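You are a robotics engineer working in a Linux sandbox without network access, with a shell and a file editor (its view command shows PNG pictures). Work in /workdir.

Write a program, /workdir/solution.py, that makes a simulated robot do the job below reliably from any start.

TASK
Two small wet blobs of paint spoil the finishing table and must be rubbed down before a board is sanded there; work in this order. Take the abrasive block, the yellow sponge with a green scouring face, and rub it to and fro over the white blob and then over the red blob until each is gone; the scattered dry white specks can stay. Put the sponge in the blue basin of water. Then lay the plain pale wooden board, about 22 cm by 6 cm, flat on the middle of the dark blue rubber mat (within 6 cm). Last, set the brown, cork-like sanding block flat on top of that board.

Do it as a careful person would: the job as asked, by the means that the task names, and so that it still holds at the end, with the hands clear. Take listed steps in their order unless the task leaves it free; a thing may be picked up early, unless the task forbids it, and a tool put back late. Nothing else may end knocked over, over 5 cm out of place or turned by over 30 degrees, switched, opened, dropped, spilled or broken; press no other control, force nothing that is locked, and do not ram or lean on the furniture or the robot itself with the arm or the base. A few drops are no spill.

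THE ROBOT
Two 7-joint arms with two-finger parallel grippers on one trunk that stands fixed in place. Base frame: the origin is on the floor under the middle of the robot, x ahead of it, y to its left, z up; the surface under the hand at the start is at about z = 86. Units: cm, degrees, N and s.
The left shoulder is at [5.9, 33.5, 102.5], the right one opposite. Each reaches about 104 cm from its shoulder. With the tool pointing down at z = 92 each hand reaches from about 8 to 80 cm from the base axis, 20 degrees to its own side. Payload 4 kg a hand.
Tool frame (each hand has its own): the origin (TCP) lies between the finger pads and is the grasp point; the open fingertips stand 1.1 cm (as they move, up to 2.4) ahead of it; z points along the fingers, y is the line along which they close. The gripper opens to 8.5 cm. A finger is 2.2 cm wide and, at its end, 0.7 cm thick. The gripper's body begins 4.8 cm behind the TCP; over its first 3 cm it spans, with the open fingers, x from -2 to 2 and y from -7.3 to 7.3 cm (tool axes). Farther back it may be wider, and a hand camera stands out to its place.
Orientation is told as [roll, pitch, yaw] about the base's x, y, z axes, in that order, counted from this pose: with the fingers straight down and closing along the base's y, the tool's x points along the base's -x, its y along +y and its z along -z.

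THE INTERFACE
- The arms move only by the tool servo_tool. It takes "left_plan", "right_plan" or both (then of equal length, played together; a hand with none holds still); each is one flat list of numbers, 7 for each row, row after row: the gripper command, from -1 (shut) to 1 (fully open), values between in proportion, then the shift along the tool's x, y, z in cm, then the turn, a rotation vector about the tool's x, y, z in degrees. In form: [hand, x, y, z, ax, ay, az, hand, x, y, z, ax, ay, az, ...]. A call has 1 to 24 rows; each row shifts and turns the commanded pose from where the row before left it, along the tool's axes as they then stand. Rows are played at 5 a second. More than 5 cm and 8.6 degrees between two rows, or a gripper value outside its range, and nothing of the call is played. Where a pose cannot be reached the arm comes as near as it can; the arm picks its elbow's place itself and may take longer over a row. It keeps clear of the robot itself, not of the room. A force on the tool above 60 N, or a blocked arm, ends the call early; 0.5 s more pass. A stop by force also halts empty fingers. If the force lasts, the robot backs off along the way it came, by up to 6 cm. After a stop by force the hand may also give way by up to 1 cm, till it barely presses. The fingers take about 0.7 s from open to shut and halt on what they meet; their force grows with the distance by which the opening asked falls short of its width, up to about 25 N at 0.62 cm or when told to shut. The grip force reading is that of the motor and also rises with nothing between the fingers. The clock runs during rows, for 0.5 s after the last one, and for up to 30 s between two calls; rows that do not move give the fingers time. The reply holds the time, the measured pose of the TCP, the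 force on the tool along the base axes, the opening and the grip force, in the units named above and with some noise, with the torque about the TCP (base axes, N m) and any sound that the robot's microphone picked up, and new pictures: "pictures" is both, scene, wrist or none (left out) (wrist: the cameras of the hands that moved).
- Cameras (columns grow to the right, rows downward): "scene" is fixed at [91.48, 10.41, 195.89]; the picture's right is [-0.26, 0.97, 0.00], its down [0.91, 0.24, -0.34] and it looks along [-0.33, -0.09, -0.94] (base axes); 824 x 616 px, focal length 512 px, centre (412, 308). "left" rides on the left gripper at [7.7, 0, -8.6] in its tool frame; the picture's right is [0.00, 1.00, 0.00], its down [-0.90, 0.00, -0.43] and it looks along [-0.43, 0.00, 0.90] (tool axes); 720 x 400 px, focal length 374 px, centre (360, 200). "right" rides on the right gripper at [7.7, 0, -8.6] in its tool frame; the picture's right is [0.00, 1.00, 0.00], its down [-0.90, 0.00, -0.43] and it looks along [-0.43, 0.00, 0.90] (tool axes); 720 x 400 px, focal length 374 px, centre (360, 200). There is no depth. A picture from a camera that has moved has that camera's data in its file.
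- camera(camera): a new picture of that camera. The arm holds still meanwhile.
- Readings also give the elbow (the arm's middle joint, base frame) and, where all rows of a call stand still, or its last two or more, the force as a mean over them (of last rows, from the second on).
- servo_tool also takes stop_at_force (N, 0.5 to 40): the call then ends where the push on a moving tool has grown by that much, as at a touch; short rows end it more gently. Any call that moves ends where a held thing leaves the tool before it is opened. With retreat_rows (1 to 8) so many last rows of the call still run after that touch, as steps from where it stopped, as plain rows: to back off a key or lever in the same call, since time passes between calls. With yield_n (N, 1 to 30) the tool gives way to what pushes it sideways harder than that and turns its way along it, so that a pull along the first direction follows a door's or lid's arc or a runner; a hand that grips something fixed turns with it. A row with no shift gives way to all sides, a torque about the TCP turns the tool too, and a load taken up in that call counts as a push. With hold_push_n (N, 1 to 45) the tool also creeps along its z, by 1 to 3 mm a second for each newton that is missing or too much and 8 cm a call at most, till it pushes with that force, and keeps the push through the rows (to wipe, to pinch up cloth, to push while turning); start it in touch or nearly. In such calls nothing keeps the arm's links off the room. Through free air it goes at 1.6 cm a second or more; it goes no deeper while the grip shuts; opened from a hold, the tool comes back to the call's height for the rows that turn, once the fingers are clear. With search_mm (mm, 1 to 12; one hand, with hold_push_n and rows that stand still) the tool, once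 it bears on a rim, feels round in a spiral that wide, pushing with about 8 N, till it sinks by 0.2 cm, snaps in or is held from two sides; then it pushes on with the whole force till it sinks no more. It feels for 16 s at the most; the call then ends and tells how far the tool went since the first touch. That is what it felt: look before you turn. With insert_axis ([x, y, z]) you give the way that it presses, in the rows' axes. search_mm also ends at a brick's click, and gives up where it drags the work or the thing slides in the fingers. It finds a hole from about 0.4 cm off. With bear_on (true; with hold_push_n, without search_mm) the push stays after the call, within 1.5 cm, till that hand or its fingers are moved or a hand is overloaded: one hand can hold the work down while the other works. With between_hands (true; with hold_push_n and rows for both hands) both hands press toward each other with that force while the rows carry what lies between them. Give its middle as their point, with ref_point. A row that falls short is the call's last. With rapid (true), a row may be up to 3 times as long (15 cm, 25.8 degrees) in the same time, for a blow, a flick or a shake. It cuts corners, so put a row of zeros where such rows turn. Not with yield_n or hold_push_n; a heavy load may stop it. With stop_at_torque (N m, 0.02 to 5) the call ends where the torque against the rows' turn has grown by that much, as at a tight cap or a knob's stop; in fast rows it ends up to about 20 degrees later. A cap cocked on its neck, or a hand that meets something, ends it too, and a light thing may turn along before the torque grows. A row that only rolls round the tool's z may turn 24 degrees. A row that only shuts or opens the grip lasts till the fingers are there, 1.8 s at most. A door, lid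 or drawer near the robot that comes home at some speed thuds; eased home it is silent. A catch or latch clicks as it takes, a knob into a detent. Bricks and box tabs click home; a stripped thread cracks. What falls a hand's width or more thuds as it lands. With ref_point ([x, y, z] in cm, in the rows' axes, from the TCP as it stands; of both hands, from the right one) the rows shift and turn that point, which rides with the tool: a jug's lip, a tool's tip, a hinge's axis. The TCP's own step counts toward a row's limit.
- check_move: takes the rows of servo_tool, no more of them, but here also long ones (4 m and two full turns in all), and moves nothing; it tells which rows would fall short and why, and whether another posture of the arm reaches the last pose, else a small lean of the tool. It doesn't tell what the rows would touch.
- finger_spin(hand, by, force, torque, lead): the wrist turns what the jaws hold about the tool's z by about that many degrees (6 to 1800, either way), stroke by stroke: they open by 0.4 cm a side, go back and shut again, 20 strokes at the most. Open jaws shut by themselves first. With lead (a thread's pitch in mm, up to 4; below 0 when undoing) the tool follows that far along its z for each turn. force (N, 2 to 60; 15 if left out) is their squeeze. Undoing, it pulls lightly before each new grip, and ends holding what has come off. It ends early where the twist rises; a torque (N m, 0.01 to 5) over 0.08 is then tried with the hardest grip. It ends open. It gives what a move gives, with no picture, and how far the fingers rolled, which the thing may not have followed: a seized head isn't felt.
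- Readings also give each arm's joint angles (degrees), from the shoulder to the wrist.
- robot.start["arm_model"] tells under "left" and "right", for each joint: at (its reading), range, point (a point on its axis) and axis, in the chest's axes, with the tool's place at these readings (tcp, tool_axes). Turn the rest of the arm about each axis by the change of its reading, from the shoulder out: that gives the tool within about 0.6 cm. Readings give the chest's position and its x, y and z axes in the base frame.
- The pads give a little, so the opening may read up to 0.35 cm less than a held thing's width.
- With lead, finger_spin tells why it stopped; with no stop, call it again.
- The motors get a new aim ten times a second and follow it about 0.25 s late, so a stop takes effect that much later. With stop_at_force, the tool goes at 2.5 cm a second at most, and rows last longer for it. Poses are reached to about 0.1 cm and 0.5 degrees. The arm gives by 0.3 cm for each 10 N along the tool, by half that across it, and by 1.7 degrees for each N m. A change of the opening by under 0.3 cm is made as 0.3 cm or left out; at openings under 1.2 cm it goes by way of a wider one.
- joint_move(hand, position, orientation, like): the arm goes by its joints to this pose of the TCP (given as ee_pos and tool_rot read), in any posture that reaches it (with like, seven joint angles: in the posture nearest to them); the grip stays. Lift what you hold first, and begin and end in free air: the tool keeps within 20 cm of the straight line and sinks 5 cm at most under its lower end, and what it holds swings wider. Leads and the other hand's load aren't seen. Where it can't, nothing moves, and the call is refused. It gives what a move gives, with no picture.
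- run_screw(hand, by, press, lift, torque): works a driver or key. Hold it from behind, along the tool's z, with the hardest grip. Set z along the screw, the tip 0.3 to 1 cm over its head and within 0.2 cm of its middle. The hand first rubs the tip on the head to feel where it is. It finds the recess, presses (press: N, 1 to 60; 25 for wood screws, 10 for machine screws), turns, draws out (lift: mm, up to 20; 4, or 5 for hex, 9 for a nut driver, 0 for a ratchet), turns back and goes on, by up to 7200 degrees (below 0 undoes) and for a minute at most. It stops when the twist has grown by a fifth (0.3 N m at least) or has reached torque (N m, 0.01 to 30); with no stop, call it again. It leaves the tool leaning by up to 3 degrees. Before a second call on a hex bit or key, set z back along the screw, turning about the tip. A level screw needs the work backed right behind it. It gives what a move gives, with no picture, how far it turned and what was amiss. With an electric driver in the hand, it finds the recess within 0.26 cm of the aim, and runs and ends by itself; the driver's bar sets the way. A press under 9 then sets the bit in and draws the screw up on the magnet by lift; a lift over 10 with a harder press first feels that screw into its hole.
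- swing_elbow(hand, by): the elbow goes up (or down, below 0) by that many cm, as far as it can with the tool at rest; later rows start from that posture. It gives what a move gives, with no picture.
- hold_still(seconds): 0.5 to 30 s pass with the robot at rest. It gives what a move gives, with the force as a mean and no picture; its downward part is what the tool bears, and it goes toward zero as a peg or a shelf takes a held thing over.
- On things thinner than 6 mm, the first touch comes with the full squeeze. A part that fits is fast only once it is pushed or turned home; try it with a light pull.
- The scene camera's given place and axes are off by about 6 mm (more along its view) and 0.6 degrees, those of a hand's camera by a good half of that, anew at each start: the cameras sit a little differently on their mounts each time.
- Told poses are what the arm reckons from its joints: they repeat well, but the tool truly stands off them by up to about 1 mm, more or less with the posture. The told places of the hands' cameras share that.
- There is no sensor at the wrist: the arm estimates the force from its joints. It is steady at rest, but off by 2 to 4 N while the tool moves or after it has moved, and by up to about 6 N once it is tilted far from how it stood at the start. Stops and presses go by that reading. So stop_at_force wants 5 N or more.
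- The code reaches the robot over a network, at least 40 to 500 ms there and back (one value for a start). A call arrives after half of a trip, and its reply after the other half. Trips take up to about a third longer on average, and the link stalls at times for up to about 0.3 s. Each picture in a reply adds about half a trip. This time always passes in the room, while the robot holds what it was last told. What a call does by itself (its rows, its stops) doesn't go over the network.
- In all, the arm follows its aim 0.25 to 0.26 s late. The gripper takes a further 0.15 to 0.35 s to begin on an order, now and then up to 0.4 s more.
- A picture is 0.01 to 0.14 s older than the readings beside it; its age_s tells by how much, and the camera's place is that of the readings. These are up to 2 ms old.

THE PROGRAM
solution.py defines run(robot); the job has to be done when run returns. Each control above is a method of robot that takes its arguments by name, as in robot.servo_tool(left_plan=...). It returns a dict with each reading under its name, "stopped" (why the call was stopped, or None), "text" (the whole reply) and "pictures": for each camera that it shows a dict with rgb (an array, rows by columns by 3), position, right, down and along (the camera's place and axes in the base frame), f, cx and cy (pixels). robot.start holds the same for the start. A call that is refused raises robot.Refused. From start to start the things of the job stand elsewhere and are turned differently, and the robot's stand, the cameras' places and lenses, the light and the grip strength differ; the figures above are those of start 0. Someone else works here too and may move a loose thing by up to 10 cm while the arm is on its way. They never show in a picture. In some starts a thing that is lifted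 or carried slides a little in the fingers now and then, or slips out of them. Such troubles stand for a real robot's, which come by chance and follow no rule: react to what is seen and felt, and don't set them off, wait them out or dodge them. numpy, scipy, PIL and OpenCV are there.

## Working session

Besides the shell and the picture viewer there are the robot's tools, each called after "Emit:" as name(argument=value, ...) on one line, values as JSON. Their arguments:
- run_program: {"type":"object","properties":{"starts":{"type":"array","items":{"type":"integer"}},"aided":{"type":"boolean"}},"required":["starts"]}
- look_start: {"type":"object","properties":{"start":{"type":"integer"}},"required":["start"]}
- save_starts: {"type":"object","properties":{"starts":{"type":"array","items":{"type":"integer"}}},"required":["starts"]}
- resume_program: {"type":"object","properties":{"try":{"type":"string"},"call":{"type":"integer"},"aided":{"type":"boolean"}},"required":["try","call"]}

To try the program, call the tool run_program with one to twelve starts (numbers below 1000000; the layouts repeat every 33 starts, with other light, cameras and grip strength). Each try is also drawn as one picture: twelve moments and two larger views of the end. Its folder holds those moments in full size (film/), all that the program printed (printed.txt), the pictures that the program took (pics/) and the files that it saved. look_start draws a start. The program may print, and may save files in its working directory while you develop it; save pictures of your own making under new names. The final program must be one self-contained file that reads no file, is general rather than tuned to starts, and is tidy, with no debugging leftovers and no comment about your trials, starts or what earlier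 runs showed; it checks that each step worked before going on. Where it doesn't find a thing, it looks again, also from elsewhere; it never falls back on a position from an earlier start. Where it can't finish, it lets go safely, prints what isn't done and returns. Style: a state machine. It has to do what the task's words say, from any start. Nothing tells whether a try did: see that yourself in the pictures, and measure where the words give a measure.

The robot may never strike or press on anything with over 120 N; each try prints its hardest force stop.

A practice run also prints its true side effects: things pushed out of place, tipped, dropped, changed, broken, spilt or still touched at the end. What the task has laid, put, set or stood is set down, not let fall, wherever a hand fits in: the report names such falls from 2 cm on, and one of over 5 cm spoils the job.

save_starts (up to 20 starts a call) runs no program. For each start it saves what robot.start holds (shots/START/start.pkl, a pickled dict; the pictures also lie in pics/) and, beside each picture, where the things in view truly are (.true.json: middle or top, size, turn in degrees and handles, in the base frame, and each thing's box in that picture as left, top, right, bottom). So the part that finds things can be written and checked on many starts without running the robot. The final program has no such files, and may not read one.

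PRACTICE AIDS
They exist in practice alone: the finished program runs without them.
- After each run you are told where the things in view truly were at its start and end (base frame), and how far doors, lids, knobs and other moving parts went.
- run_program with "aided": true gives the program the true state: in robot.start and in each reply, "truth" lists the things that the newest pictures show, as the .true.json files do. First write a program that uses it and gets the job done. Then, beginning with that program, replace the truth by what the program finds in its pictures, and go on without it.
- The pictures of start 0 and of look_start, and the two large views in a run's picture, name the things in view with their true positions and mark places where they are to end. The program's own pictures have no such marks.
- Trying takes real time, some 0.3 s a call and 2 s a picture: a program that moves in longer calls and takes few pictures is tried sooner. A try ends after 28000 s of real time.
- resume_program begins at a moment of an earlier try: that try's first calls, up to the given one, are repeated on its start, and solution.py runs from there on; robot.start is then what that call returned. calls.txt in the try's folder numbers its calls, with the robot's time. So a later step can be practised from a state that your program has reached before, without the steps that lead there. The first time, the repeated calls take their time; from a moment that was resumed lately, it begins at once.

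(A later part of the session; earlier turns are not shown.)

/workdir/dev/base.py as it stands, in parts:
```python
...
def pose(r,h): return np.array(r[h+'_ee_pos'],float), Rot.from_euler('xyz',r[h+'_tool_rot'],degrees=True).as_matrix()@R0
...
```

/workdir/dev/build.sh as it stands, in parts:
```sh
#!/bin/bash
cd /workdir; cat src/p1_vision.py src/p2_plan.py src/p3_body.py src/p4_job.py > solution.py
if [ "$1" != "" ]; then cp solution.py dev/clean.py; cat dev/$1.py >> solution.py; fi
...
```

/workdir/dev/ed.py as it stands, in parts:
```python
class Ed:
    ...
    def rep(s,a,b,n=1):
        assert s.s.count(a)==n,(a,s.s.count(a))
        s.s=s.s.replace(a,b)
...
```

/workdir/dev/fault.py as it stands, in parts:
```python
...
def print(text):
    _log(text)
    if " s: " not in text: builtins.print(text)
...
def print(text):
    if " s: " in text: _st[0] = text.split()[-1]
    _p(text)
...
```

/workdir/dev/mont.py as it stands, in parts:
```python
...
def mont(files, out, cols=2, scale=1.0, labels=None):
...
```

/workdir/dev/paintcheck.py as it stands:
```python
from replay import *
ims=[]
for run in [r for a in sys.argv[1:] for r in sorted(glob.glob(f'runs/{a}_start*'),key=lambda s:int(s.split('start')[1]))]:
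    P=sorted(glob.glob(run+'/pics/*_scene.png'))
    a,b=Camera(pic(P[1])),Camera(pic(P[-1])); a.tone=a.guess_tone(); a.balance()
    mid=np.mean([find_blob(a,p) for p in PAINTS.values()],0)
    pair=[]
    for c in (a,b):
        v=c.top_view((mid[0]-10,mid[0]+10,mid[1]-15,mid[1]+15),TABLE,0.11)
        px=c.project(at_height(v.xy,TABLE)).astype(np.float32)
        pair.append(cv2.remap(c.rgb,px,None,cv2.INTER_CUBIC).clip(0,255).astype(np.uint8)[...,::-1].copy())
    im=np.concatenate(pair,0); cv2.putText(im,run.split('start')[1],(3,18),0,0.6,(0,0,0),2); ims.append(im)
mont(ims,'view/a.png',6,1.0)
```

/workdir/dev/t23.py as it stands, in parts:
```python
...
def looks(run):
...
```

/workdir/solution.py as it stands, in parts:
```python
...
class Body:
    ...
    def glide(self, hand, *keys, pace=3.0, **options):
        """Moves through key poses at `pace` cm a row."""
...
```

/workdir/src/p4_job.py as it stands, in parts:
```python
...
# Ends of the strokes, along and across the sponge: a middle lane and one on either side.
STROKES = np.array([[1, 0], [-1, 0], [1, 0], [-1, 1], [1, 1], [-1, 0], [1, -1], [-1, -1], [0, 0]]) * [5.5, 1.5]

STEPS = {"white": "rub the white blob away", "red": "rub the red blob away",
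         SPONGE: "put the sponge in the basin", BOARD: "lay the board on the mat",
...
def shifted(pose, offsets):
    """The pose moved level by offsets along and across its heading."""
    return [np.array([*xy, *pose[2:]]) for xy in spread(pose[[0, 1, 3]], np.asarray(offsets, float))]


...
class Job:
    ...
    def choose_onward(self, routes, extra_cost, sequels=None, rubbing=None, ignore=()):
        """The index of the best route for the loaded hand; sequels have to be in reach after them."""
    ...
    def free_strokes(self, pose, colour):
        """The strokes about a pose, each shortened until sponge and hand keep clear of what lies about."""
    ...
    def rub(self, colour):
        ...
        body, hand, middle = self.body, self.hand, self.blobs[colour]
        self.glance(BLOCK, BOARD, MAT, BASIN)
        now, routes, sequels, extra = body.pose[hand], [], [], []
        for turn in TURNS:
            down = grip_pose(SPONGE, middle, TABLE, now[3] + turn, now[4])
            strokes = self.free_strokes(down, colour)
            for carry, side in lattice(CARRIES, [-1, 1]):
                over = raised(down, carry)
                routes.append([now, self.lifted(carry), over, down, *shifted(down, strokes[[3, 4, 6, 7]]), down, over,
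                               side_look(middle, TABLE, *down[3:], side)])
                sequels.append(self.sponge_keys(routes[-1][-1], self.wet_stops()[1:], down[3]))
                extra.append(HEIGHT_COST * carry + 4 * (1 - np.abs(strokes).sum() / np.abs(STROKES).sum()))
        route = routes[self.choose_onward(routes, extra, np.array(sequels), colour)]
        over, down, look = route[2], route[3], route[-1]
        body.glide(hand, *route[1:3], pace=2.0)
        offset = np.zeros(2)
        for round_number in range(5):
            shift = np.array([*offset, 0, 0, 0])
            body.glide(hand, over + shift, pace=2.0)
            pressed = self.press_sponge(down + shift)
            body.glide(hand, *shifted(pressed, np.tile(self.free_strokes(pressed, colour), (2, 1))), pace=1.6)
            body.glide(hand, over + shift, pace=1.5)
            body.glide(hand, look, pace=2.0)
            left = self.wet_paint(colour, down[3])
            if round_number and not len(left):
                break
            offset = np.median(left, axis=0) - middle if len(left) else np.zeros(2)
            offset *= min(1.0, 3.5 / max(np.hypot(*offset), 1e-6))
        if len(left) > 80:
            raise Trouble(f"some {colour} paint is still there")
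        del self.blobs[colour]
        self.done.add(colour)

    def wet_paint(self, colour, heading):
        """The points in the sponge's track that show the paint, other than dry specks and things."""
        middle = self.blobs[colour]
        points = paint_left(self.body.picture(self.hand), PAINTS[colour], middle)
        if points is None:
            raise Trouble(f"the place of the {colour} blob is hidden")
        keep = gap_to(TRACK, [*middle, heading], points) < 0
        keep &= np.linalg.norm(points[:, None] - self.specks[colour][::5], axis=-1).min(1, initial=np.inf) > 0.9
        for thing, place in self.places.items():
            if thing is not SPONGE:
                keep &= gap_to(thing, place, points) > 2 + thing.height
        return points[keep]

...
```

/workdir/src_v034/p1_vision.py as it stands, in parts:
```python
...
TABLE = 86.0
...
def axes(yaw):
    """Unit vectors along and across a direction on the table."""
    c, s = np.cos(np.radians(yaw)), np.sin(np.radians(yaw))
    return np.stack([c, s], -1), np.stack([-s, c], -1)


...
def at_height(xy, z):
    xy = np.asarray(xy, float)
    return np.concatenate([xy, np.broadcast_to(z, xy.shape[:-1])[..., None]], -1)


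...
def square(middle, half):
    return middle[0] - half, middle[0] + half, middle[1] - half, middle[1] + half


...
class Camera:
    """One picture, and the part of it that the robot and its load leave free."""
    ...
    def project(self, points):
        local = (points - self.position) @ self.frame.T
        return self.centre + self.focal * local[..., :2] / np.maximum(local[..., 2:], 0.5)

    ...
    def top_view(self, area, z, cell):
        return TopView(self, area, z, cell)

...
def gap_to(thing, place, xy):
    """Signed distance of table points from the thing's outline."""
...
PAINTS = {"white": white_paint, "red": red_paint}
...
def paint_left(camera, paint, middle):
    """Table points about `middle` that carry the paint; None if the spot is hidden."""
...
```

```bash
cd /workdir && md5sum solution.py && python3 dev/paintcheck.py 034 && cp view/a.png view/b.png && ls runs/034_start1026/pics | grep png | tr '\n' ' '; echo; ls runs/034_start2008/pics | grep png | tr '\n' ' '; echo; awk '$2>=130 && $2<=205' runs/034_start2008/calls.txt | tr '\n' ';'
```

```text
cccc84950c43f63646bbe2a31abe4997  solution.py
000_left.png 000_right.png 000_scene.png 005_scene.png 010_left.png 013_scene.png 018_left.png 021_left.png 028_scene.png 049_left.png 067_left.png 083_left.png 100_left.png 101_scene.png 117_left.png 135_left.png 150_left.png 165_left.png 182_left.png 183_scene.png 186_left.png 197_scene.png 198_scene.png 201_right.png 204_right.png 210_scene.png 213_scene.png 220_scene.png 221_scene.png 224_right.png 226_right.png 241_scene.png 242_scene.png 245_right.png 247_right.png 254_scene.png 257_right.png 265_scene.png 
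000_left.png 000_right.png 000_scene.png 005_scene.png 010_right.png 014_scene.png 019_right.png 022_right.png 029_scene.png 047_right.png 069_right.png 070_scene.png 090_right.png 106_scene.png 113_scene.png 117_right.png 119_right.png 126_scene.png 146_right.png 164_right.png 165_scene.png 168_right.png 179_scene.png 180_scene.png 183_left.png 186_left.png 192_scene.png 195_scene.png 202_scene.png 203_scene.png 206_right.png 208_right.png 215_scene.png 218_right.png 227_scene.png 
47 130.2 s servo_tool;48 131.6 s servo_tool;49 134.1 s servo_tool;50 134.3 s camera;51 134.6 s camera;52 136.9 s servo_tool;53 137.7 s servo_tool;54 138.8 s servo_tool;55 140.1 s hold_still;56 141.9 s servo_tool;57 143.2 s hold_still;58 144.1 s servo_tool;59 145.3 s hold_still;60 150.8 s servo_tool;61 156.3 s servo_tool;62 161.8 s servo_tool;63 167.2 s servo_tool;64 171.5 s servo_tool;65 172.9 s servo_tool;66 175.4 s servo_tool;67 175.6 s camera;68 178.2 s servo_tool;69 179.2 s servo_tool;70 180.5 s hold_still;71 182.4 s servo_tool;72 183.6 s hold_still;73 184.5 s servo_tool;74 185.8 s hold_still;75 186.6 s servo_tool;76 187.9 s hold_still;77 188.8 s servo_tool;78 190.1 s hold_still;79 191.7 s servo_tool;80 193.8 s servo_tool;81 193.9 s camera;82 196.5 s servo_tool;83 198.4 s servo_tool;84 199.7 s servo_tool;85 202.8 s servo_tool;
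```

View /workdir/view/b.png

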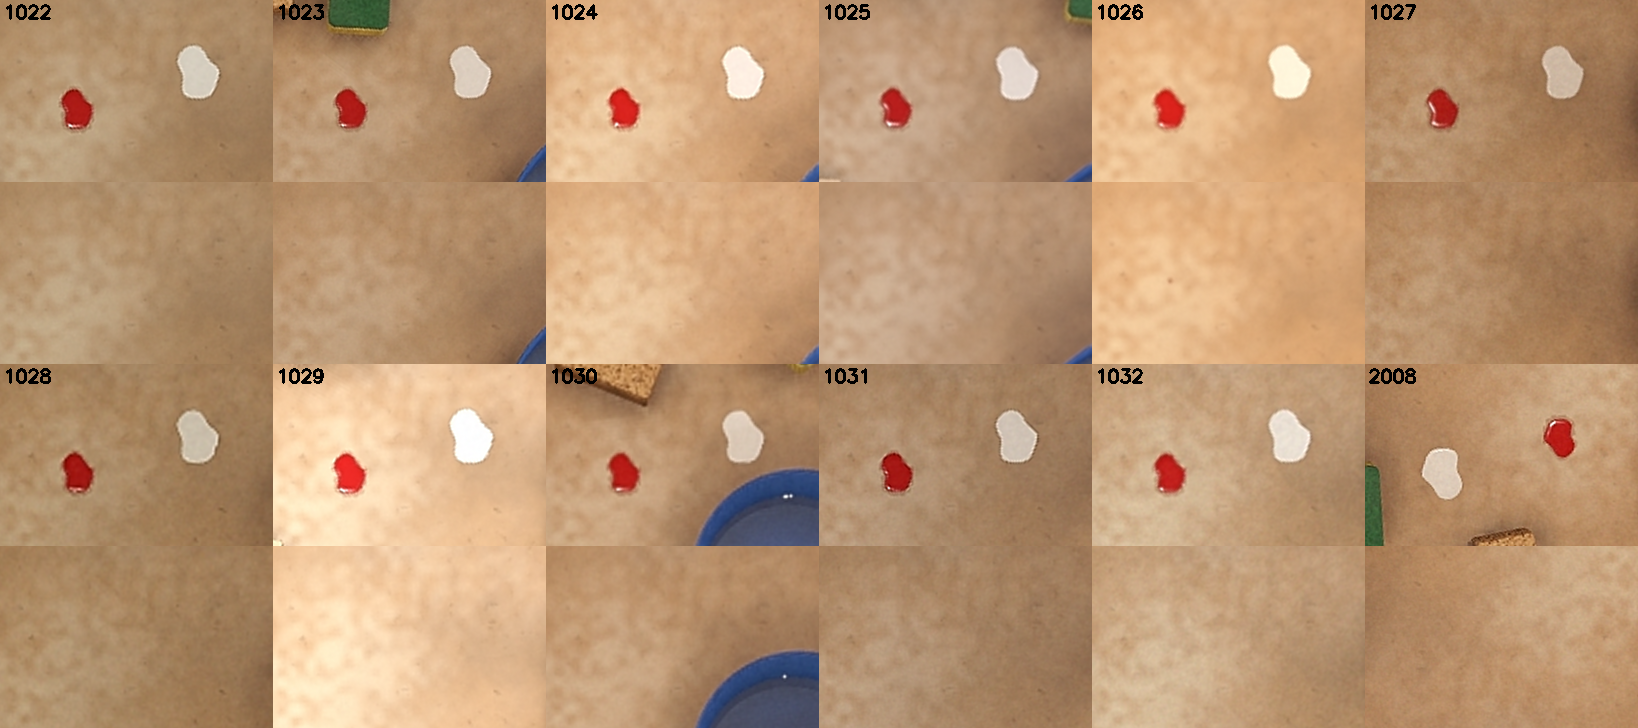

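View /workdir/runs/034_start2008/film.png

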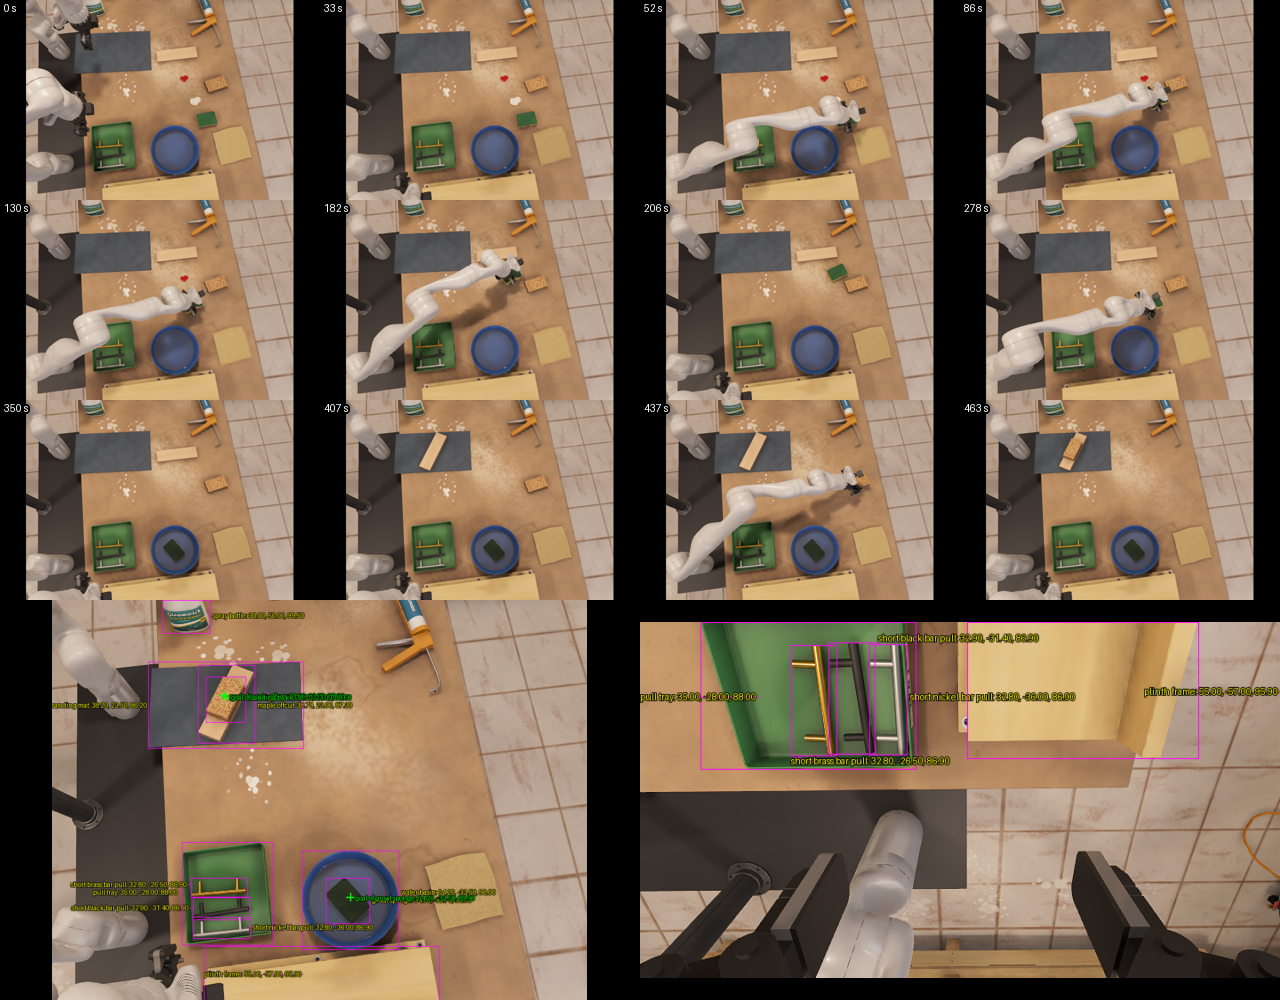

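```bash
cd /workdir && cat > dev/t27.py <<'E'
from t23 import *
ims=[]
for run in sys.argv[1:]:
  for p,k,last,m,heading,d in looks('runs/'+run):
    c=Camera.__new__(Camera); c.__dict__.update(d); c.rgb=c.rgb.astype(np.float32)
    v=c.top_view(square(m,9),TABLE,0.06)
    im=cv2.remap(c.rgb,c.project(at_height(v.xy,TABLE)).astype(np.float32),None,cv2.INTER_CUBIC).clip(0,255).astype(np.uint8)[...,::-1].copy()
    class TR: length,width,corner=21,11,2
    P=paint_left(c,PAINTS[k],m); P=P[gap_to(TR,[*m,heading],P)<0]
    a=axes(heading)[0]*140; cv2.line(im,(int(150+a[1]*.8),int(150+a[0]*.8)),(int(150+a[1]),int(150+a[0])),(0,0,0),1)
    print(p,k,len(P),'heading',round(heading),'left at',np.median(P,0)-m if len(P) else None,'cam z',c.position[2].round(1))
    cv2.putText(im,f'{run[9:]} {p.split("/")[-1][:3]} {k} n{len(P)}',(2,14),0,0.5,(0,0,0),1); ims.append(im)
mont(ims,'view/a.png',5,1.0)
E
python3 dev/t27.py 034_start1026 034_start1025 034_start2008; awk '$2>=50 && $2<=405' runs/034_start1026/calls.txt | awk '{printf "%s %s %s;",$1,$2,substr($4,1,4)}'
```

```text
runs/034_start1026/pics/049_left.png white 41 heading -12 left at [0.72 0.3 ] cam z 108.6
runs/034_start1026/pics/067_left.png white 15 heading -12 left at [-0.05  0.58] cam z 108.6
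runs/034_start1026/pics/083_left.png white 15 heading -12 left at [-0.4   0.65] cam z 108.6
runs/034_start1026/pics/100_left.png white 0 heading -12 left at None cam z 108.6
runs/034_start1026/pics/117_left.png red 13 heading -12 left at [-1.17  0.51] cam z 108.7
runs/034_start1026/pics/135_left.png red 10 heading -12 left at [0.02 0.16] cam z 108.7
runs/034_start1026/pics/150_left.png red 7 heading -12 left at [-0.47  0.16] cam z 108.7
runs/034_start1026/pics/165_left.png red 13 heading -12 left at [-0.96  0.09] cam z 108.7
runs/034_start1026/pics/182_left.png red 40 heading -12 left at [-1.31  0.16] cam z 108.8
runs/034_start1025/pics/052_left.png white 57 heading -6 left at [-0.89 -0.33] cam z 108.6
runs/034_start1025/pics/074_left.png white 14 heading -6 left at [-1.13 -0.12] cam z 108.6
runs/034_start1025/pics/093_left.png white 0 heading -6 left at None cam z 108.7
runs/034_start1025/pics/111_left.png red 0 heading 9 left at None cam z 108.8
runs/034_start1025/pics/129_left.png red 0 heading 9 left at None cam z 108.7
runs/034_start2008/pics/047_right.png white 51 heading 19 left at [7.51 3.8 ] cam z 110.3
runs/034_start2008/pics/069_right.png white 35 heading 19 left at [8.14 5.41] cam z 110.3
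runs/034_start2008/pics/090_right.png red 9 heading 19 left at [8.35 1.21] cam z 110.3
runs/034_start2008/pics/146_right.png red 0 heading 21 left at None cam z 109.6
runs/034_start2008/pics/164_right.png red 0 heading 21 left at None cam z 109.6
16 50.9 serv;17 51.7 serv;18 53.4 serv;19 55.0 serv;20 55.1 came;21 59.9 serv;22 60.7 serv;23 61.8 serv;24 63.0 hold;25 64.8 serv;26 66.1 hold;27 71.5 serv;28 77.0 serv;29 82.4 serv;30 87.9 serv;31 92.1 serv;32 93.3 serv;33 95.8 serv;34 95.9 came;35 98.5 serv;36 99.5 serv;37 100.7 hold;38 102.6 serv;39 103.8 hold;40 109.3 serv;41 114.8 serv;42 120.2 serv;43 125.6 serv;44 129.9 serv;45 131.1 serv;46 133.6 serv;47 133.7 came;48 136.3 serv;49 137.3 serv;50 138.6 hold;51 140.4 serv;52 141.6 hold;53 147.1 serv;54 152.5 serv;55 158.0 serv;56 163.4 serv;57 167.7 serv;58 169.0 serv;59 171.4 serv;60 171.6 came;61 174.2 serv;62 175.2 serv;63 176.5 hold;64 178.3 serv;65 179.6 hold;66 185.0 serv;67 190.4 serv;68 195.9 serv;69 201.3 serv;70 205.6 serv;71 206.8 serv;72 209.3 serv;73 209.4 came;74 209.7 came;75 212.2 serv;76 213.1 serv;77 214.2 serv;78 215.5 hold;79 217.4 serv;80 218.6 hold;81 224.1 serv;82 229.5 serv;83 235.0 serv;84 240.4 serv;85 244.7 serv;86 245.9 serv;87 248.4 serv;88 248.5 came;89 251.1 serv;90 252.1 serv;91 253.3 hold;92 255.2 serv;93 256.4 hold;94 257.3 serv;95 258.5 hold;96 264.0 serv;97 269.4 serv;98 274.9 serv;99 280.3 serv;100 284.6 serv;101 285.8 serv;102 288.3 serv;103 288.4 came;104 290.9 serv;105 292.2 serv;106 293.4 hold;107 295.3 serv;108 296.5 hold;109 301.9 serv;110 307.4 serv;111 312.8 serv;112 318.2 serv;113 322.5 serv;114 323.7 serv;115 326.1 serv;116 326.3 came;117 328.8 serv;118 329.8 serv;119 331.1 hold;120 332.9 serv;121 334.1 hold;122 339.6 serv;123 345.0 serv;124 350.4 serv;125 355.9 serv;126 360.1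 serv;127 361.3 serv;128 363.8 serv;129 363.9 came;130 366.4 serv;131 367.5 serv;132 368.8 hold;133 370.6 serv;134 371.8 hold;135 372.6 serv;136 373.9 hold;137 379.3 serv;138 384.8 serv;139 390.2 serv;140 395.7 serv;141 399.9 serv;142 401.1 serv;143 403.6 serv;144 403.7 came;145 404.0 came;146 404.9 serv;
```

View /workdir/view/a.png

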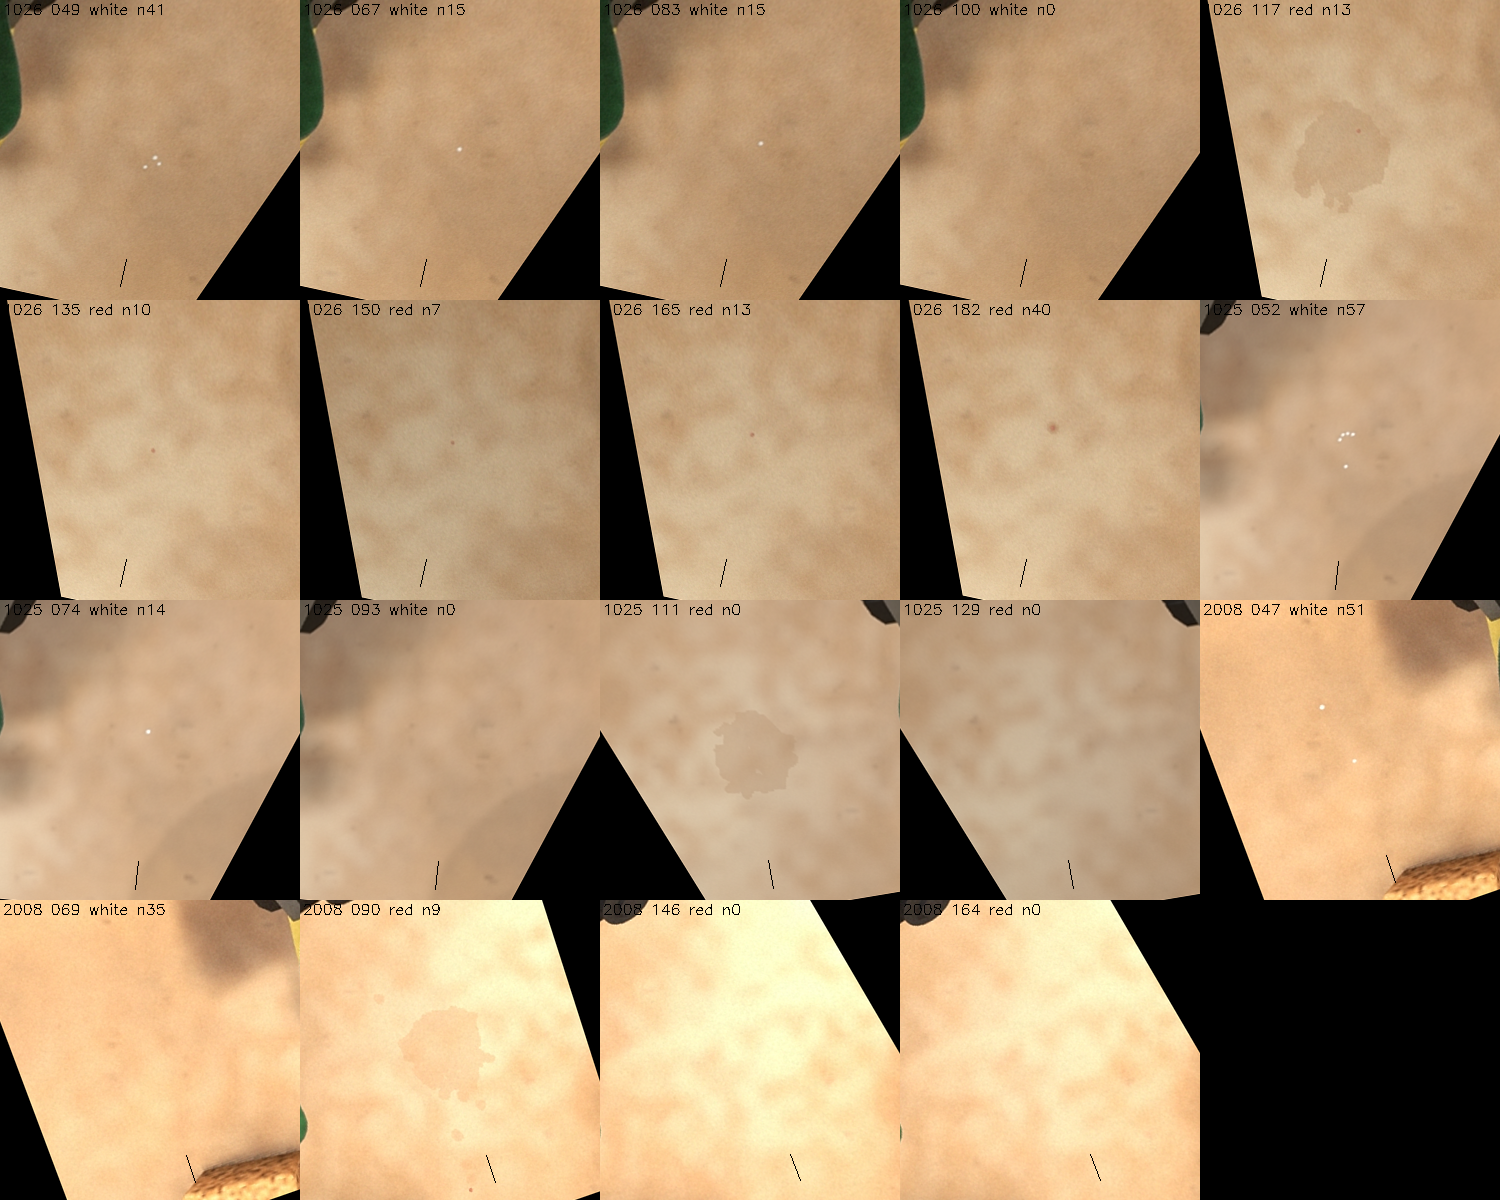

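```bash
cd /workdir && cp solution.py dev/final_candidate_034.py && python3 - <<'E'
import sys; sys.path.insert(0,'dev')
from ed import Ed
with Ed('p4_job.py') as e:
    e.rep('''        offset = np.zeros(2)
        for round_number in range(5):
            shift = np.array([*offset, 0, 0, 0])
            body.glide(hand, over + shift, pace=2.0)
''','''        left = ()
        for round_number in range(5):
            shift = self.shift_for(left, colour, over, down) if len(left) else 0.0
            body.glide(hand, over + shift, pace=2.0)
''')
    e.rep('''            offset = np.median(left, axis=0) - middle if len(left) else np.zeros(2)
            offset *= min(1.0, 3.5 / max(np.hypot(*offset), 1e-6))
''','')
    e.rep('''    def wet_paint(self''','''    def shift_for(self, left, colour, over, down):
        """A shift within reach that sets an end of the sponge, not its pinched middle, on the paint that is left."""
        offsets = np.median(left, axis=0) - self.blobs[colour] + np.outer([-3.0, 3.0], axes(down[3])[0])
        lengths = np.linalg.norm(offsets, axis=1)
        shifts = np.pad(offsets * 3.5 / np.maximum(lengths, 3.5)[:, None], ((0, 1), (0, 3)))
        routes = [[self.body.pose[self.hand], over + shift, down + shift,
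                   *shifted(down + shift, self.free_strokes(down + shift, colour)[CORNERS])] for shift in shifts]
        return shifts[self.choose_onward(routes, np.append(lengths / 4, 3.0), rubbing=colour)]

    def wet_paint(self''')
    e.rep("strokes[[3, 4, 6, 7]]","strokes[CORNERS]")
    e.rep("[0, 0]]) * [5.5, 1.5]\n","[0, 0]]) * [5.5, 1.5]\nCORNERS = [3, 4, 6, 7]\n")
E
dev/build.sh && awk 'length>120' solution.py | wc -l; md5sum solution.py; sed -n '/    def rub(self/,/    def wet_paint/p' solution.py
```

```text
0
c34140f758476f2bf349a85180a294e3  solution.py
    def rub(self, colour):
        """Rubs over a blob, looks, and rubs again while any of it is left."""
        body, hand, middle = self.body, self.hand, self.blobs[colour]
        self.glance(BLOCK, BOARD, MAT, BASIN)
        now, routes, sequels, extra = body.pose[hand], [], [], []
        for turn in TURNS:
            down = grip_pose(SPONGE, middle, TABLE, now[3] + turn, now[4])
            strokes = self.free_strokes(down, colour)
            for carry, side in lattice(CARRIES, [-1, 1]):
                over = raised(down, carry)
                routes.append([now, self.lifted(carry), over, down, *shifted(down, strokes[CORNERS]), down, over,
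                               side_look(middle, TABLE, *down[3:], side)])
                sequels.append(self.sponge_keys(routes[-1][-1], self.wet_stops()[1:], down[3]))
                extra.append(HEIGHT_COST * carry + 4 * (1 - np.abs(strokes).sum() / np.abs(STROKES).sum()))
        route = routes[self.choose_onward(routes, extra, np.array(sequels), colour)]
        over, down, look = route[2], route[3], route[-1]
        body.glide(hand, *route[1:3], pace=2.0)
        left = ()
        for round_number in range(5):
            shift = self.shift_for(left, colour, over, down) if len(left) else 0.0
            body.glide(hand, over + shift, pace=2.0)
            pressed = self.press_sponge(down + shift)
            body.glide(hand, *shifted(pressed, np.tile(self.free_strokes(pressed, colour), (2, 1))), pace=1.6)
            body.glide(hand, over + shift, pace=1.5)
            body.glide(hand, look, pace=2.0)
            left = self.wet_paint(colour, down[3])
            if round_number and not len(left):
                break
        if len(left) > 80:
            raise Trouble(f"some {colour} paint is still there")
        del self.blobs[colour]
        self.done.add(colour)

    def shift_for(self, left, colour, over, down):
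        """A shift within reach that sets an end of the sponge, not its pinched middle, on the paint that is left."""
        offsets = np.median(left, axis=0) - self.blobs[colour] + np.outer([-3.0, 3.0], axes(down[3])[0])
        lengths = np.linalg.norm(offsets, axis=1)
        shifts = np.pad(offsets * 3.5 / np.maximum(lengths, 3.5)[:, None], ((0, 1), (0, 3)))
        routes = [[self.body.pose[self.hand], over + shift, down + shift,
                   *shifted(down + shift, self.free_strokes(down + shift, colour)[CORNERS])] for shift in shifts]
        return shifts[self.choose_onward(routes, np.append(lengths / 4, 3.0), rubbing=colour)]

    def wet_paint(self, colour, heading):
```

Emit:
run_program(starts=[1026,1025,2008,1019,1023])

```text
start 1026: the program ran to its end; ended at 442 s after 174 calls; force stops 0; side effects: none; picture: runs/035_start1026/film.png
truly, at the start (base frame, cm): grout sponge middle [22.5, 15.3, 87.6]; water basin middle [59.1, 39.5, 90.0], turned 63.0 degrees; maple offcut middle [54.1, -26.4, 86.9], turned 93.0 degrees; sanding mat middle [86.4, -12.9, 86.2], turned -76.0 degrees; sanding block middle [29.1, 1.2, 87.5], turned -174.0 degrees; caulking gun trigger middle [37.5, -30.4, 87.8], turned to -0.0 degrees (shut 0.0, open 20.0); tack cloth middle [31.8, 39.6, 86.3], its own corners [[39.0, 48.6, 86.4], [23.4, 46.9, 86.3], [24.8, 31.2, 86.3], [40.4, 32.9, 86.4]], 100% lying open; caulking gun middle [36.3, -36.3, 88.1], turned 10.0 degrees
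truly, at the end (base frame, cm): grout sponge middle [58.7, 40.0, 88.0]; water basin middle [59.1, 39.5, 90.0], turned 63.0 degrees; maple offcut middle [87.4, -12.8, 87.3], turned 18.0 degrees; sanding mat middle [86.4, -12.9, 86.2], turned -76.0 degrees; sanding block middle [87.7, -12.9, 89.8], turned -163.0 degrees; caulking gun middle [36.3, -36.3, 88.1], turned 10.0 degrees; tack cloth middle [31.8, 39.6, 86.3], its own corners [[39.0, 48.6, 86.4], [23.4, 46.9, 86.3], [24.8, 31.2, 86.3], [40.4, 32.9, 86.4]], 100% lying open; nozzle cap middle [34.9, -59.9, 88.8], turned 10.0 degrees; caulking gun trigger middle [37.5, -30.4, 87.8], turned to -0.0 degrees (shut 0.0, open 20.0)
truly, parts that move: caulking gun trigger turns from 0 (shut) to 20 (open) degrees: -0 at the start, -0 to -0 on the way, -0 at the end; plinth frame turns from -1 (shut) to 1 (open) degrees: -1 at the start, -1 to -1 on the way, -1 at the end
0 s: find_blobs
25 s: take_sponge
56 s: rub_white
134 s: rub_red
213 s: dunk_sponge
232 s: check_sponge
236 s: take_board
275 s: lay_board
291 s: check_board
296 s: take_block
328 s: stop_over
341 s: check_board
348 s: take_block
379 s: set_block
  trouble: the sanding block has left the hand
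385 s: check_board
390 s: take_block
422 s: set_block
437 s: check_block
The job is done.

start 1025: the program ran to its end; ended at 404 s after 146 calls; force stops 0; side effects: none; picture: runs/035_start1025/film.png
truly, at the start (base frame, cm): grout sponge middle [35.8, 18.7, 87.6]; water basin middle [66.0, 22.1, 90.0], turned -8.0 degrees; maple offcut middle [60.7, -19.8, 86.9], turned 88.0 degrees; sanding mat middle [90.0, -15.6, 86.2], turned 85.0 degrees; sanding block middle [30.2, 0.9, 87.5], turned -34.0 degrees; caulking gun trigger middle [37.5, -35.4, 87.8], turned to -0.0 degrees (shut 0.0, open 20.0); caulking gun middle [36.3, -41.3, 88.1], turned 10.0 degrees; tack cloth middle [31.8, 34.6, 86.3], its own corners [[39.0, 43.6, 86.4], [23.4, 41.9, 86.3], [24.8, 26.2, 86.3], [40.4, 27.9, 86.4]], 100% lying open
truly, at the end (base frame, cm): grout sponge middle [64.6, 22.1, 88.0]; water basin middle [66.0, 22.1, 90.0], turned -8.0 degrees; maple offcut middle [90.1, -16.4, 87.3], turned 28.0 degrees; sanding mat middle [90.0, -15.6, 86.2], turned 85.0 degrees; sanding block middle [90.3, -16.1, 89.8], turned -151.0 degrees; caulking gun middle [36.3, -41.3, 88.1], turned 10.0 degrees; caulking gun trigger middle [37.5, -35.4, 87.8], turned to -0.0 degrees (shut 0.0, open 20.0); tack cloth middle [31.8, 34.6, 86.3], its own corners [[39.0, 43.6, 86.4], [23.4, 41.9, 86.3], [24.8, 26.2, 86.3], [40.4, 27.9, 86.4]], 100% lying open; nozzle cap middle [34.9, -64.9, 88.8], turned 10.0 degrees
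truly, parts that move: caulking gun trigger turns from 0 (shut) to 20 (open) degrees: -0 at the start, -0 to -0 on the way, -0 at the end; plinth frame turns from -1 (shut) to 1 (open) degrees: -1 at the start, -1 to -1 on the way, -1 at the end
0 s: find_blobs
30 s: take_sponge
65 s: rub_white
153 s: rub_red
252 s: dunk_sponge
276 s: check_sponge
282 s: take_board
319 s: lay_board
335 s: check_board
340 s: take_block
375 s: set_block
398 s: check_block
The job is done.

start 2008: the program ran to its end; ended at 350 s after 139 calls; force stops 0; side effects: none; picture: runs/035_start2008/film.png
truly, at the start (base frame, cm): grout sponge middle [82.5, -20.6, 87.6]; water basin middle [64.2, -33.5, 90.0], turned -4.0 degrees; maple offcut middle [73.0, 17.0, 86.9], turned 0.0 degrees; sanding mat middle [38.2, 23.5, 86.2], turned 176.0 degrees; sanding block middle [90.9, -2.8, 87.5], turned -169.0 degrees; short brass bar pull middle [32.8, -26.5, 86.9], turned -3.0 degrees; pull tray middle [35.0, -28.0, 88.0], turned 0.0 degrees; short black bar pull middle [32.9, -31.4, 86.9], turned 1.0 degrees; short nickel bar pull middle [32.8, -36.0, 86.9], turned -1.0 degrees; leveling leg screw middle [35.0, -51.0, 91.1], turned to -360.0 degrees (shut -432.0, open 432.0)
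truly, at the end (base frame, cm): grout sponge middle [64.0, -33.4, 88.0]; water basin middle [64.2, -33.5, 90.0], turned -4.0 degrees; maple offcut middle [38.7, 23.1, 87.3], turned 60.0 degrees; sanding mat middle [38.2, 23.5, 86.2], turned 176.0 degrees; sanding block middle [38.8, 23.1, 89.8], turned -119.0 degrees; spray bottle middle [30.0, 50.0, 99.5], turned 0.0 degrees; short nickel bar pull middle [32.8, -36.0, 86.9], turned -1.0 degrees; plinth frame middle [55.0, -57.0, 95.9], turned to -1.0 degrees (shut -1.0, open 1.0); short black bar pull middle [32.9, -31.4, 86.9], turned 1.0 degrees; pull tray middle [35.0, -28.0, 88.0], turned 0.0 degrees; short brass bar pull middle [32.8, -26.5, 86.9], turned -3.0 degrees
truly, parts that move: leveling leg screw turns from -432 (shut) to 432 (open) degrees: -360 at the start, -360 to -360 on the way, -360 at the end; plinth frame turns from -1 (shut) to 1 (open) degrees: -1 at the start, -1 to -1 on the way, -1 at the end; caulking gun trigger turns from 0 (shut) to 20 (open) degrees: -0 at the start, -0 to -0 on the way, -0 at the end
0 s: find_blobs
28 s: take_sponge
62 s: rub_white
126 s: rub_red
207 s: dunk_sponge
228 s: check_sponge
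234 s: take_board
268 s: lay_board
282 s: check_board
291 s: take_block
324 s: set_block
342 s: check_block
The job is done.

start 1019: the program ran to its end; ended at 424 s after 168 calls; force stops 0; side effects: none; picture: runs/035_start1019/film.png
truly, at the start (base frame, cm): grout sponge middle [32.8, 2.4, 87.6]; water basin middle [60.5, 22.1, 90.0], turned 115.0 degrees; maple offcut middle [52.0, -27.0, 86.9], turned 180.0 degrees; sanding mat middle [85.2, -19.5, 86.2], turned -93.0 degrees; sanding block middle [29.2, -7.4, 87.5], turned -4.0 degrees; tack cloth middle [31.8, 24.6, 86.3], its own corners [[39.0, 33.6, 86.4], [23.4, 31.9, 86.3], [24.8, 16.2, 86.3], [40.4, 17.9, 86.4]], 100% lying open; caulking gun trigger middle [37.5, -45.4, 87.8], turned to -0.0 degrees (shut 0.0, open 20.0); caulking gun middle [36.3, -51.3, 88.1], turned 10.0 degrees
truly, at the end (base frame, cm): grout sponge middle [60.1, 22.6, 88.0]; water basin middle [60.5, 22.1, 90.0], turned 115.0 degrees; maple offcut middle [84.9, -19.4, 87.3], turned -180.0 degrees; sanding mat middle [85.2, -19.5, 86.2], turned -93.0 degrees; sanding block middle [85.1, -19.6, 89.8], turned 0.0 degrees; caulking gun middle [36.3, -51.3, 88.1], turned 10.0 degrees; caulking gun trigger middle [37.5, -45.4, 87.8], turned to -0.0 degrees (shut 0.0, open 20.0); tack cloth middle [31.8, 24.6, 86.3], its own corners [[39.0, 33.6, 86.4], [23.4, 31.9, 86.3], [24.8, 16.2, 86.3], [40.4, 17.9, 86.4]], 100% lying open; nozzle cap middle [34.9, -74.9, 88.8], turned 10.0 degrees
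truly, parts that move: caulking gun trigger turns from 0 (shut) to 20 (open) degrees: -0 at the start, -0 to -0 on the way, -0 at the end; plinth frame turns from -1 (shut) to 1 (open) degrees: -1 at the start, -1 to -1 on the way, -1 at the end
0 s: find_blobs
28 s: take_sponge
60 s: rub_white
143 s: rub_red
233 s: dunk_sponge
253 s: check_sponge
258 s: take_board
298 s: lay_board
312 s: check_board
317 s: take_block
350 s: stop_over
363 s: check_board
369 s: take_block
401 s: set_block
419 s: check_block
The job is done.

start 1023: the program ran to its end; ended at 413 s after 160 calls; force stops 0; side effects: none; picture: runs/035_start1023/film.png
truly, at the start (base frame, cm): grout sponge middle [37.1, 2.9, 87.6]; water basin middle [63.9, 28.3, 90.0], turned -4.0 degrees; maple offcut middle [59.8, -21.8, 86.9], turned -120.0 degrees; sanding mat middle [87.0, -11.5, 86.2], turned 102.0 degrees; sanding block middle [34.2, -7.4, 87.5], turned 0.0 degrees; caulking gun trigger middle [37.5, -30.4, 87.8], turned to -0.0 degrees (shut 0.0, open 20.0); caulking gun middle [36.3, -36.3, 88.1], turned 10.0 degrees; tack cloth middle [31.8, 39.6, 86.3], its own corners [[39.0, 48.6, 86.4], [23.4, 46.9, 86.3], [24.8, 31.2, 86.3], [40.4, 32.9, 86.4]], 100% lying open
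truly, at the end (base frame, cm): grout sponge middle [64.5, 27.7, 88.0]; water basin middle [63.9, 28.3, 90.0], turned -4.0 degrees; maple offcut middle [87.1, -11.9, 87.3], turned -165.0 degrees; sanding mat middle [87.0, -11.5, 86.2], turned 102.0 degrees; sanding block middle [87.4, -12.1, 89.8], turned 15.0 degrees; caulking gun middle [36.3, -36.3, 88.1], turned 10.0 degrees; tack cloth middle [31.8, 39.6, 86.3], its own corners [[39.0, 48.6, 86.4], [23.4, 46.9, 86.3], [24.8, 31.2, 86.3], [40.4, 32.9, 86.4]], 100% lying open; nozzle cap middle [34.9, -59.9, 88.8], turned 10.0 degrees; caulking gun trigger middle [37.5, -30.4, 87.8], turned to -0.0 degrees (shut 0.0, open 20.0)
truly, parts that move: caulking gun trigger turns from 0 (shut) to 20 (open) degrees: -0 at the start, -0 to -0 on the way, -0 at the end; plinth frame turns from -1 (shut) to 1 (open) degrees: -1 at the start, -1 to -1 on the way, -1 at the end
0 s: find_blobs
28 s: take_sponge
63 s: rub_white
148 s: rub_red
234 s: dunk_sponge
252 s: check_sponge
258 s: take_board
293 s: lay_board
307 s: check_board
313 s: take_block
346 s: set_block
  trouble: the sanding block has left the hand
353 s: check_board
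359 s: take_block
391 s: set_block
407 s: check_block
The job is done.
```

```bash
cd /workdir && md5sum solution.py && wc -l solution.py && python3 dev/paintcheck.py 035 && ls runs | tail -8
```

```text
c34140f758476f2bf349a85180a294e3  solution.py
1635 solution.py
034_start1031
034_start1032
034_start2008
035_start1019
035_start1023
035_start1025
035_start1026
035_start2008
```

View /workdir/view/a.png

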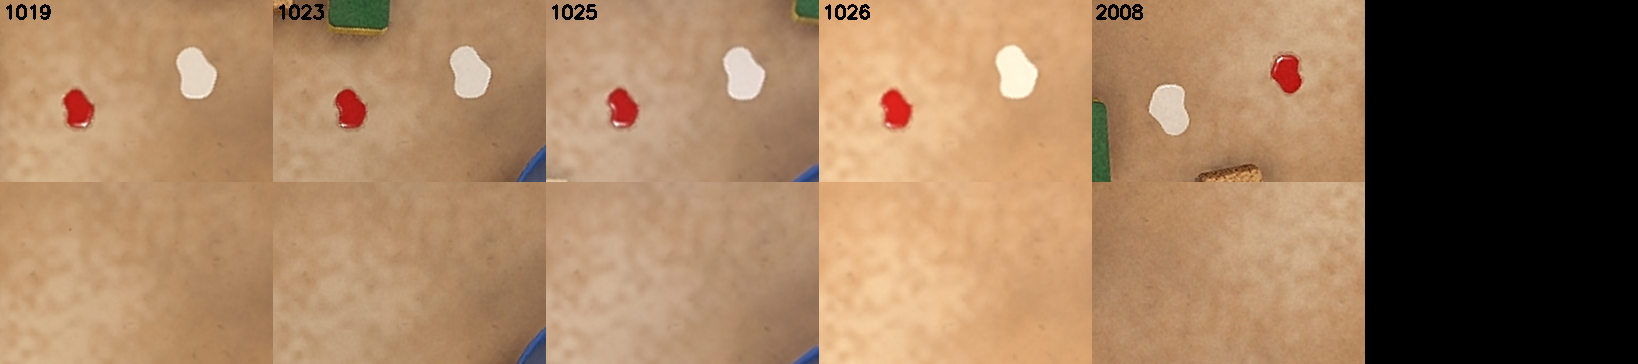

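```bash
cd /workdir && cat dev/paintcheck.py && sed -n 1,60p solution.py
```

```text
from replay import *
ims=[]
for run in [r for a in sys.argv[1:] for r in sorted(glob.glob(f'runs/{a}_start*'),key=lambda s:int(s.split('start')[1]))]:
    P=sorted(glob.glob(run+'/pics/*_scene.png'))
    a,b=Camera(pic(P[1])),Camera(pic(P[-1])); a.tone=a.guess_tone(); a.balance()
    mid=np.mean([find_blob(a,p) for p in PAINTS.values()],0)
    pair=[]
    for c in (a,b):
        v=c.top_view((mid[0]-10,mid[0]+10,mid[1]-15,mid[1]+15),TABLE,0.11)
        px=c.project(at_height(v.xy,TABLE)).astype(np.float32)
        pair.append(cv2.remap(c.rgb,px,None,cv2.INTER_CUBIC).clip(0,255).astype(np.uint8)[...,::-1].copy())
    im=np.concatenate(pair,0); cv2.putText(im,run.split('start')[1],(3,18),0,0.6,(0,0,0),2); ims.append(im)
mont(ims,'view/a.png',6,1.0)
"""Rub two paint blobs away with a sponge, put the sponge in the basin, lay a board on the
mat and set a sanding block on the board.  Units: cm, degrees, N, in the base frame.

A *place* is (x, y, yaw) of a thing that lies flat.  A tool *pose* is (x, y, z, heading, tilt):
the hand camera's side faces `heading`, and the fingers lean that way by `tilt`.
"""
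from collections import Counter, namedtuple
from copy import copy
from functools import partial

import cv2
import numpy as np
from scipy.spatial.transform import Rotation

TABLE = 86.0
HANDS = ("left", "right")
WORK_AREA = (12.0, 122.0, -70.0, 70.0)
TABLE_COLOUR = np.array([4.93, 0.25, -0.31])


class Trouble(Exception):
    """A step did not work; the state machine decides what follows."""


def wrap(angle, period=360.0):
    return (angle + period / 2) % period - period / 2


def axes(yaw):
    """Unit vectors along and across a direction on the table."""
    c, s = np.cos(np.radians(yaw)), np.sin(np.radians(yaw))
    return np.stack([c, s], -1), np.stack([-s, c], -1)


def spread(place, local):
    """Points given along and across one or many places, as table points."""
    place = np.asarray(place, float)[..., None, :]
    along, across = axes(place[..., 2])
    return place[..., :2] + local[:, :1] * along + local[:, 1:2] * across


def lattice(*values):
    return np.stack(np.meshgrid(*values, indexing="ij"), -1).reshape(-1, len(values))


def at_height(xy, z):
    xy = np.asarray(xy, float)
    return np.concatenate([xy, np.broadcast_to(z, xy.shape[:-1])[..., None]], -1)


def distance(a, b):
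    return float(np.hypot(a[0] - b[0], a[1] - b[1]))


def square(middle, half):
    return middle[0] - half, middle[0] + half, middle[1] - half, middle[1] + half


def ramp(value, zero, one):
    return np.clip((value - zero) / (one - zero), 0, 1)
```

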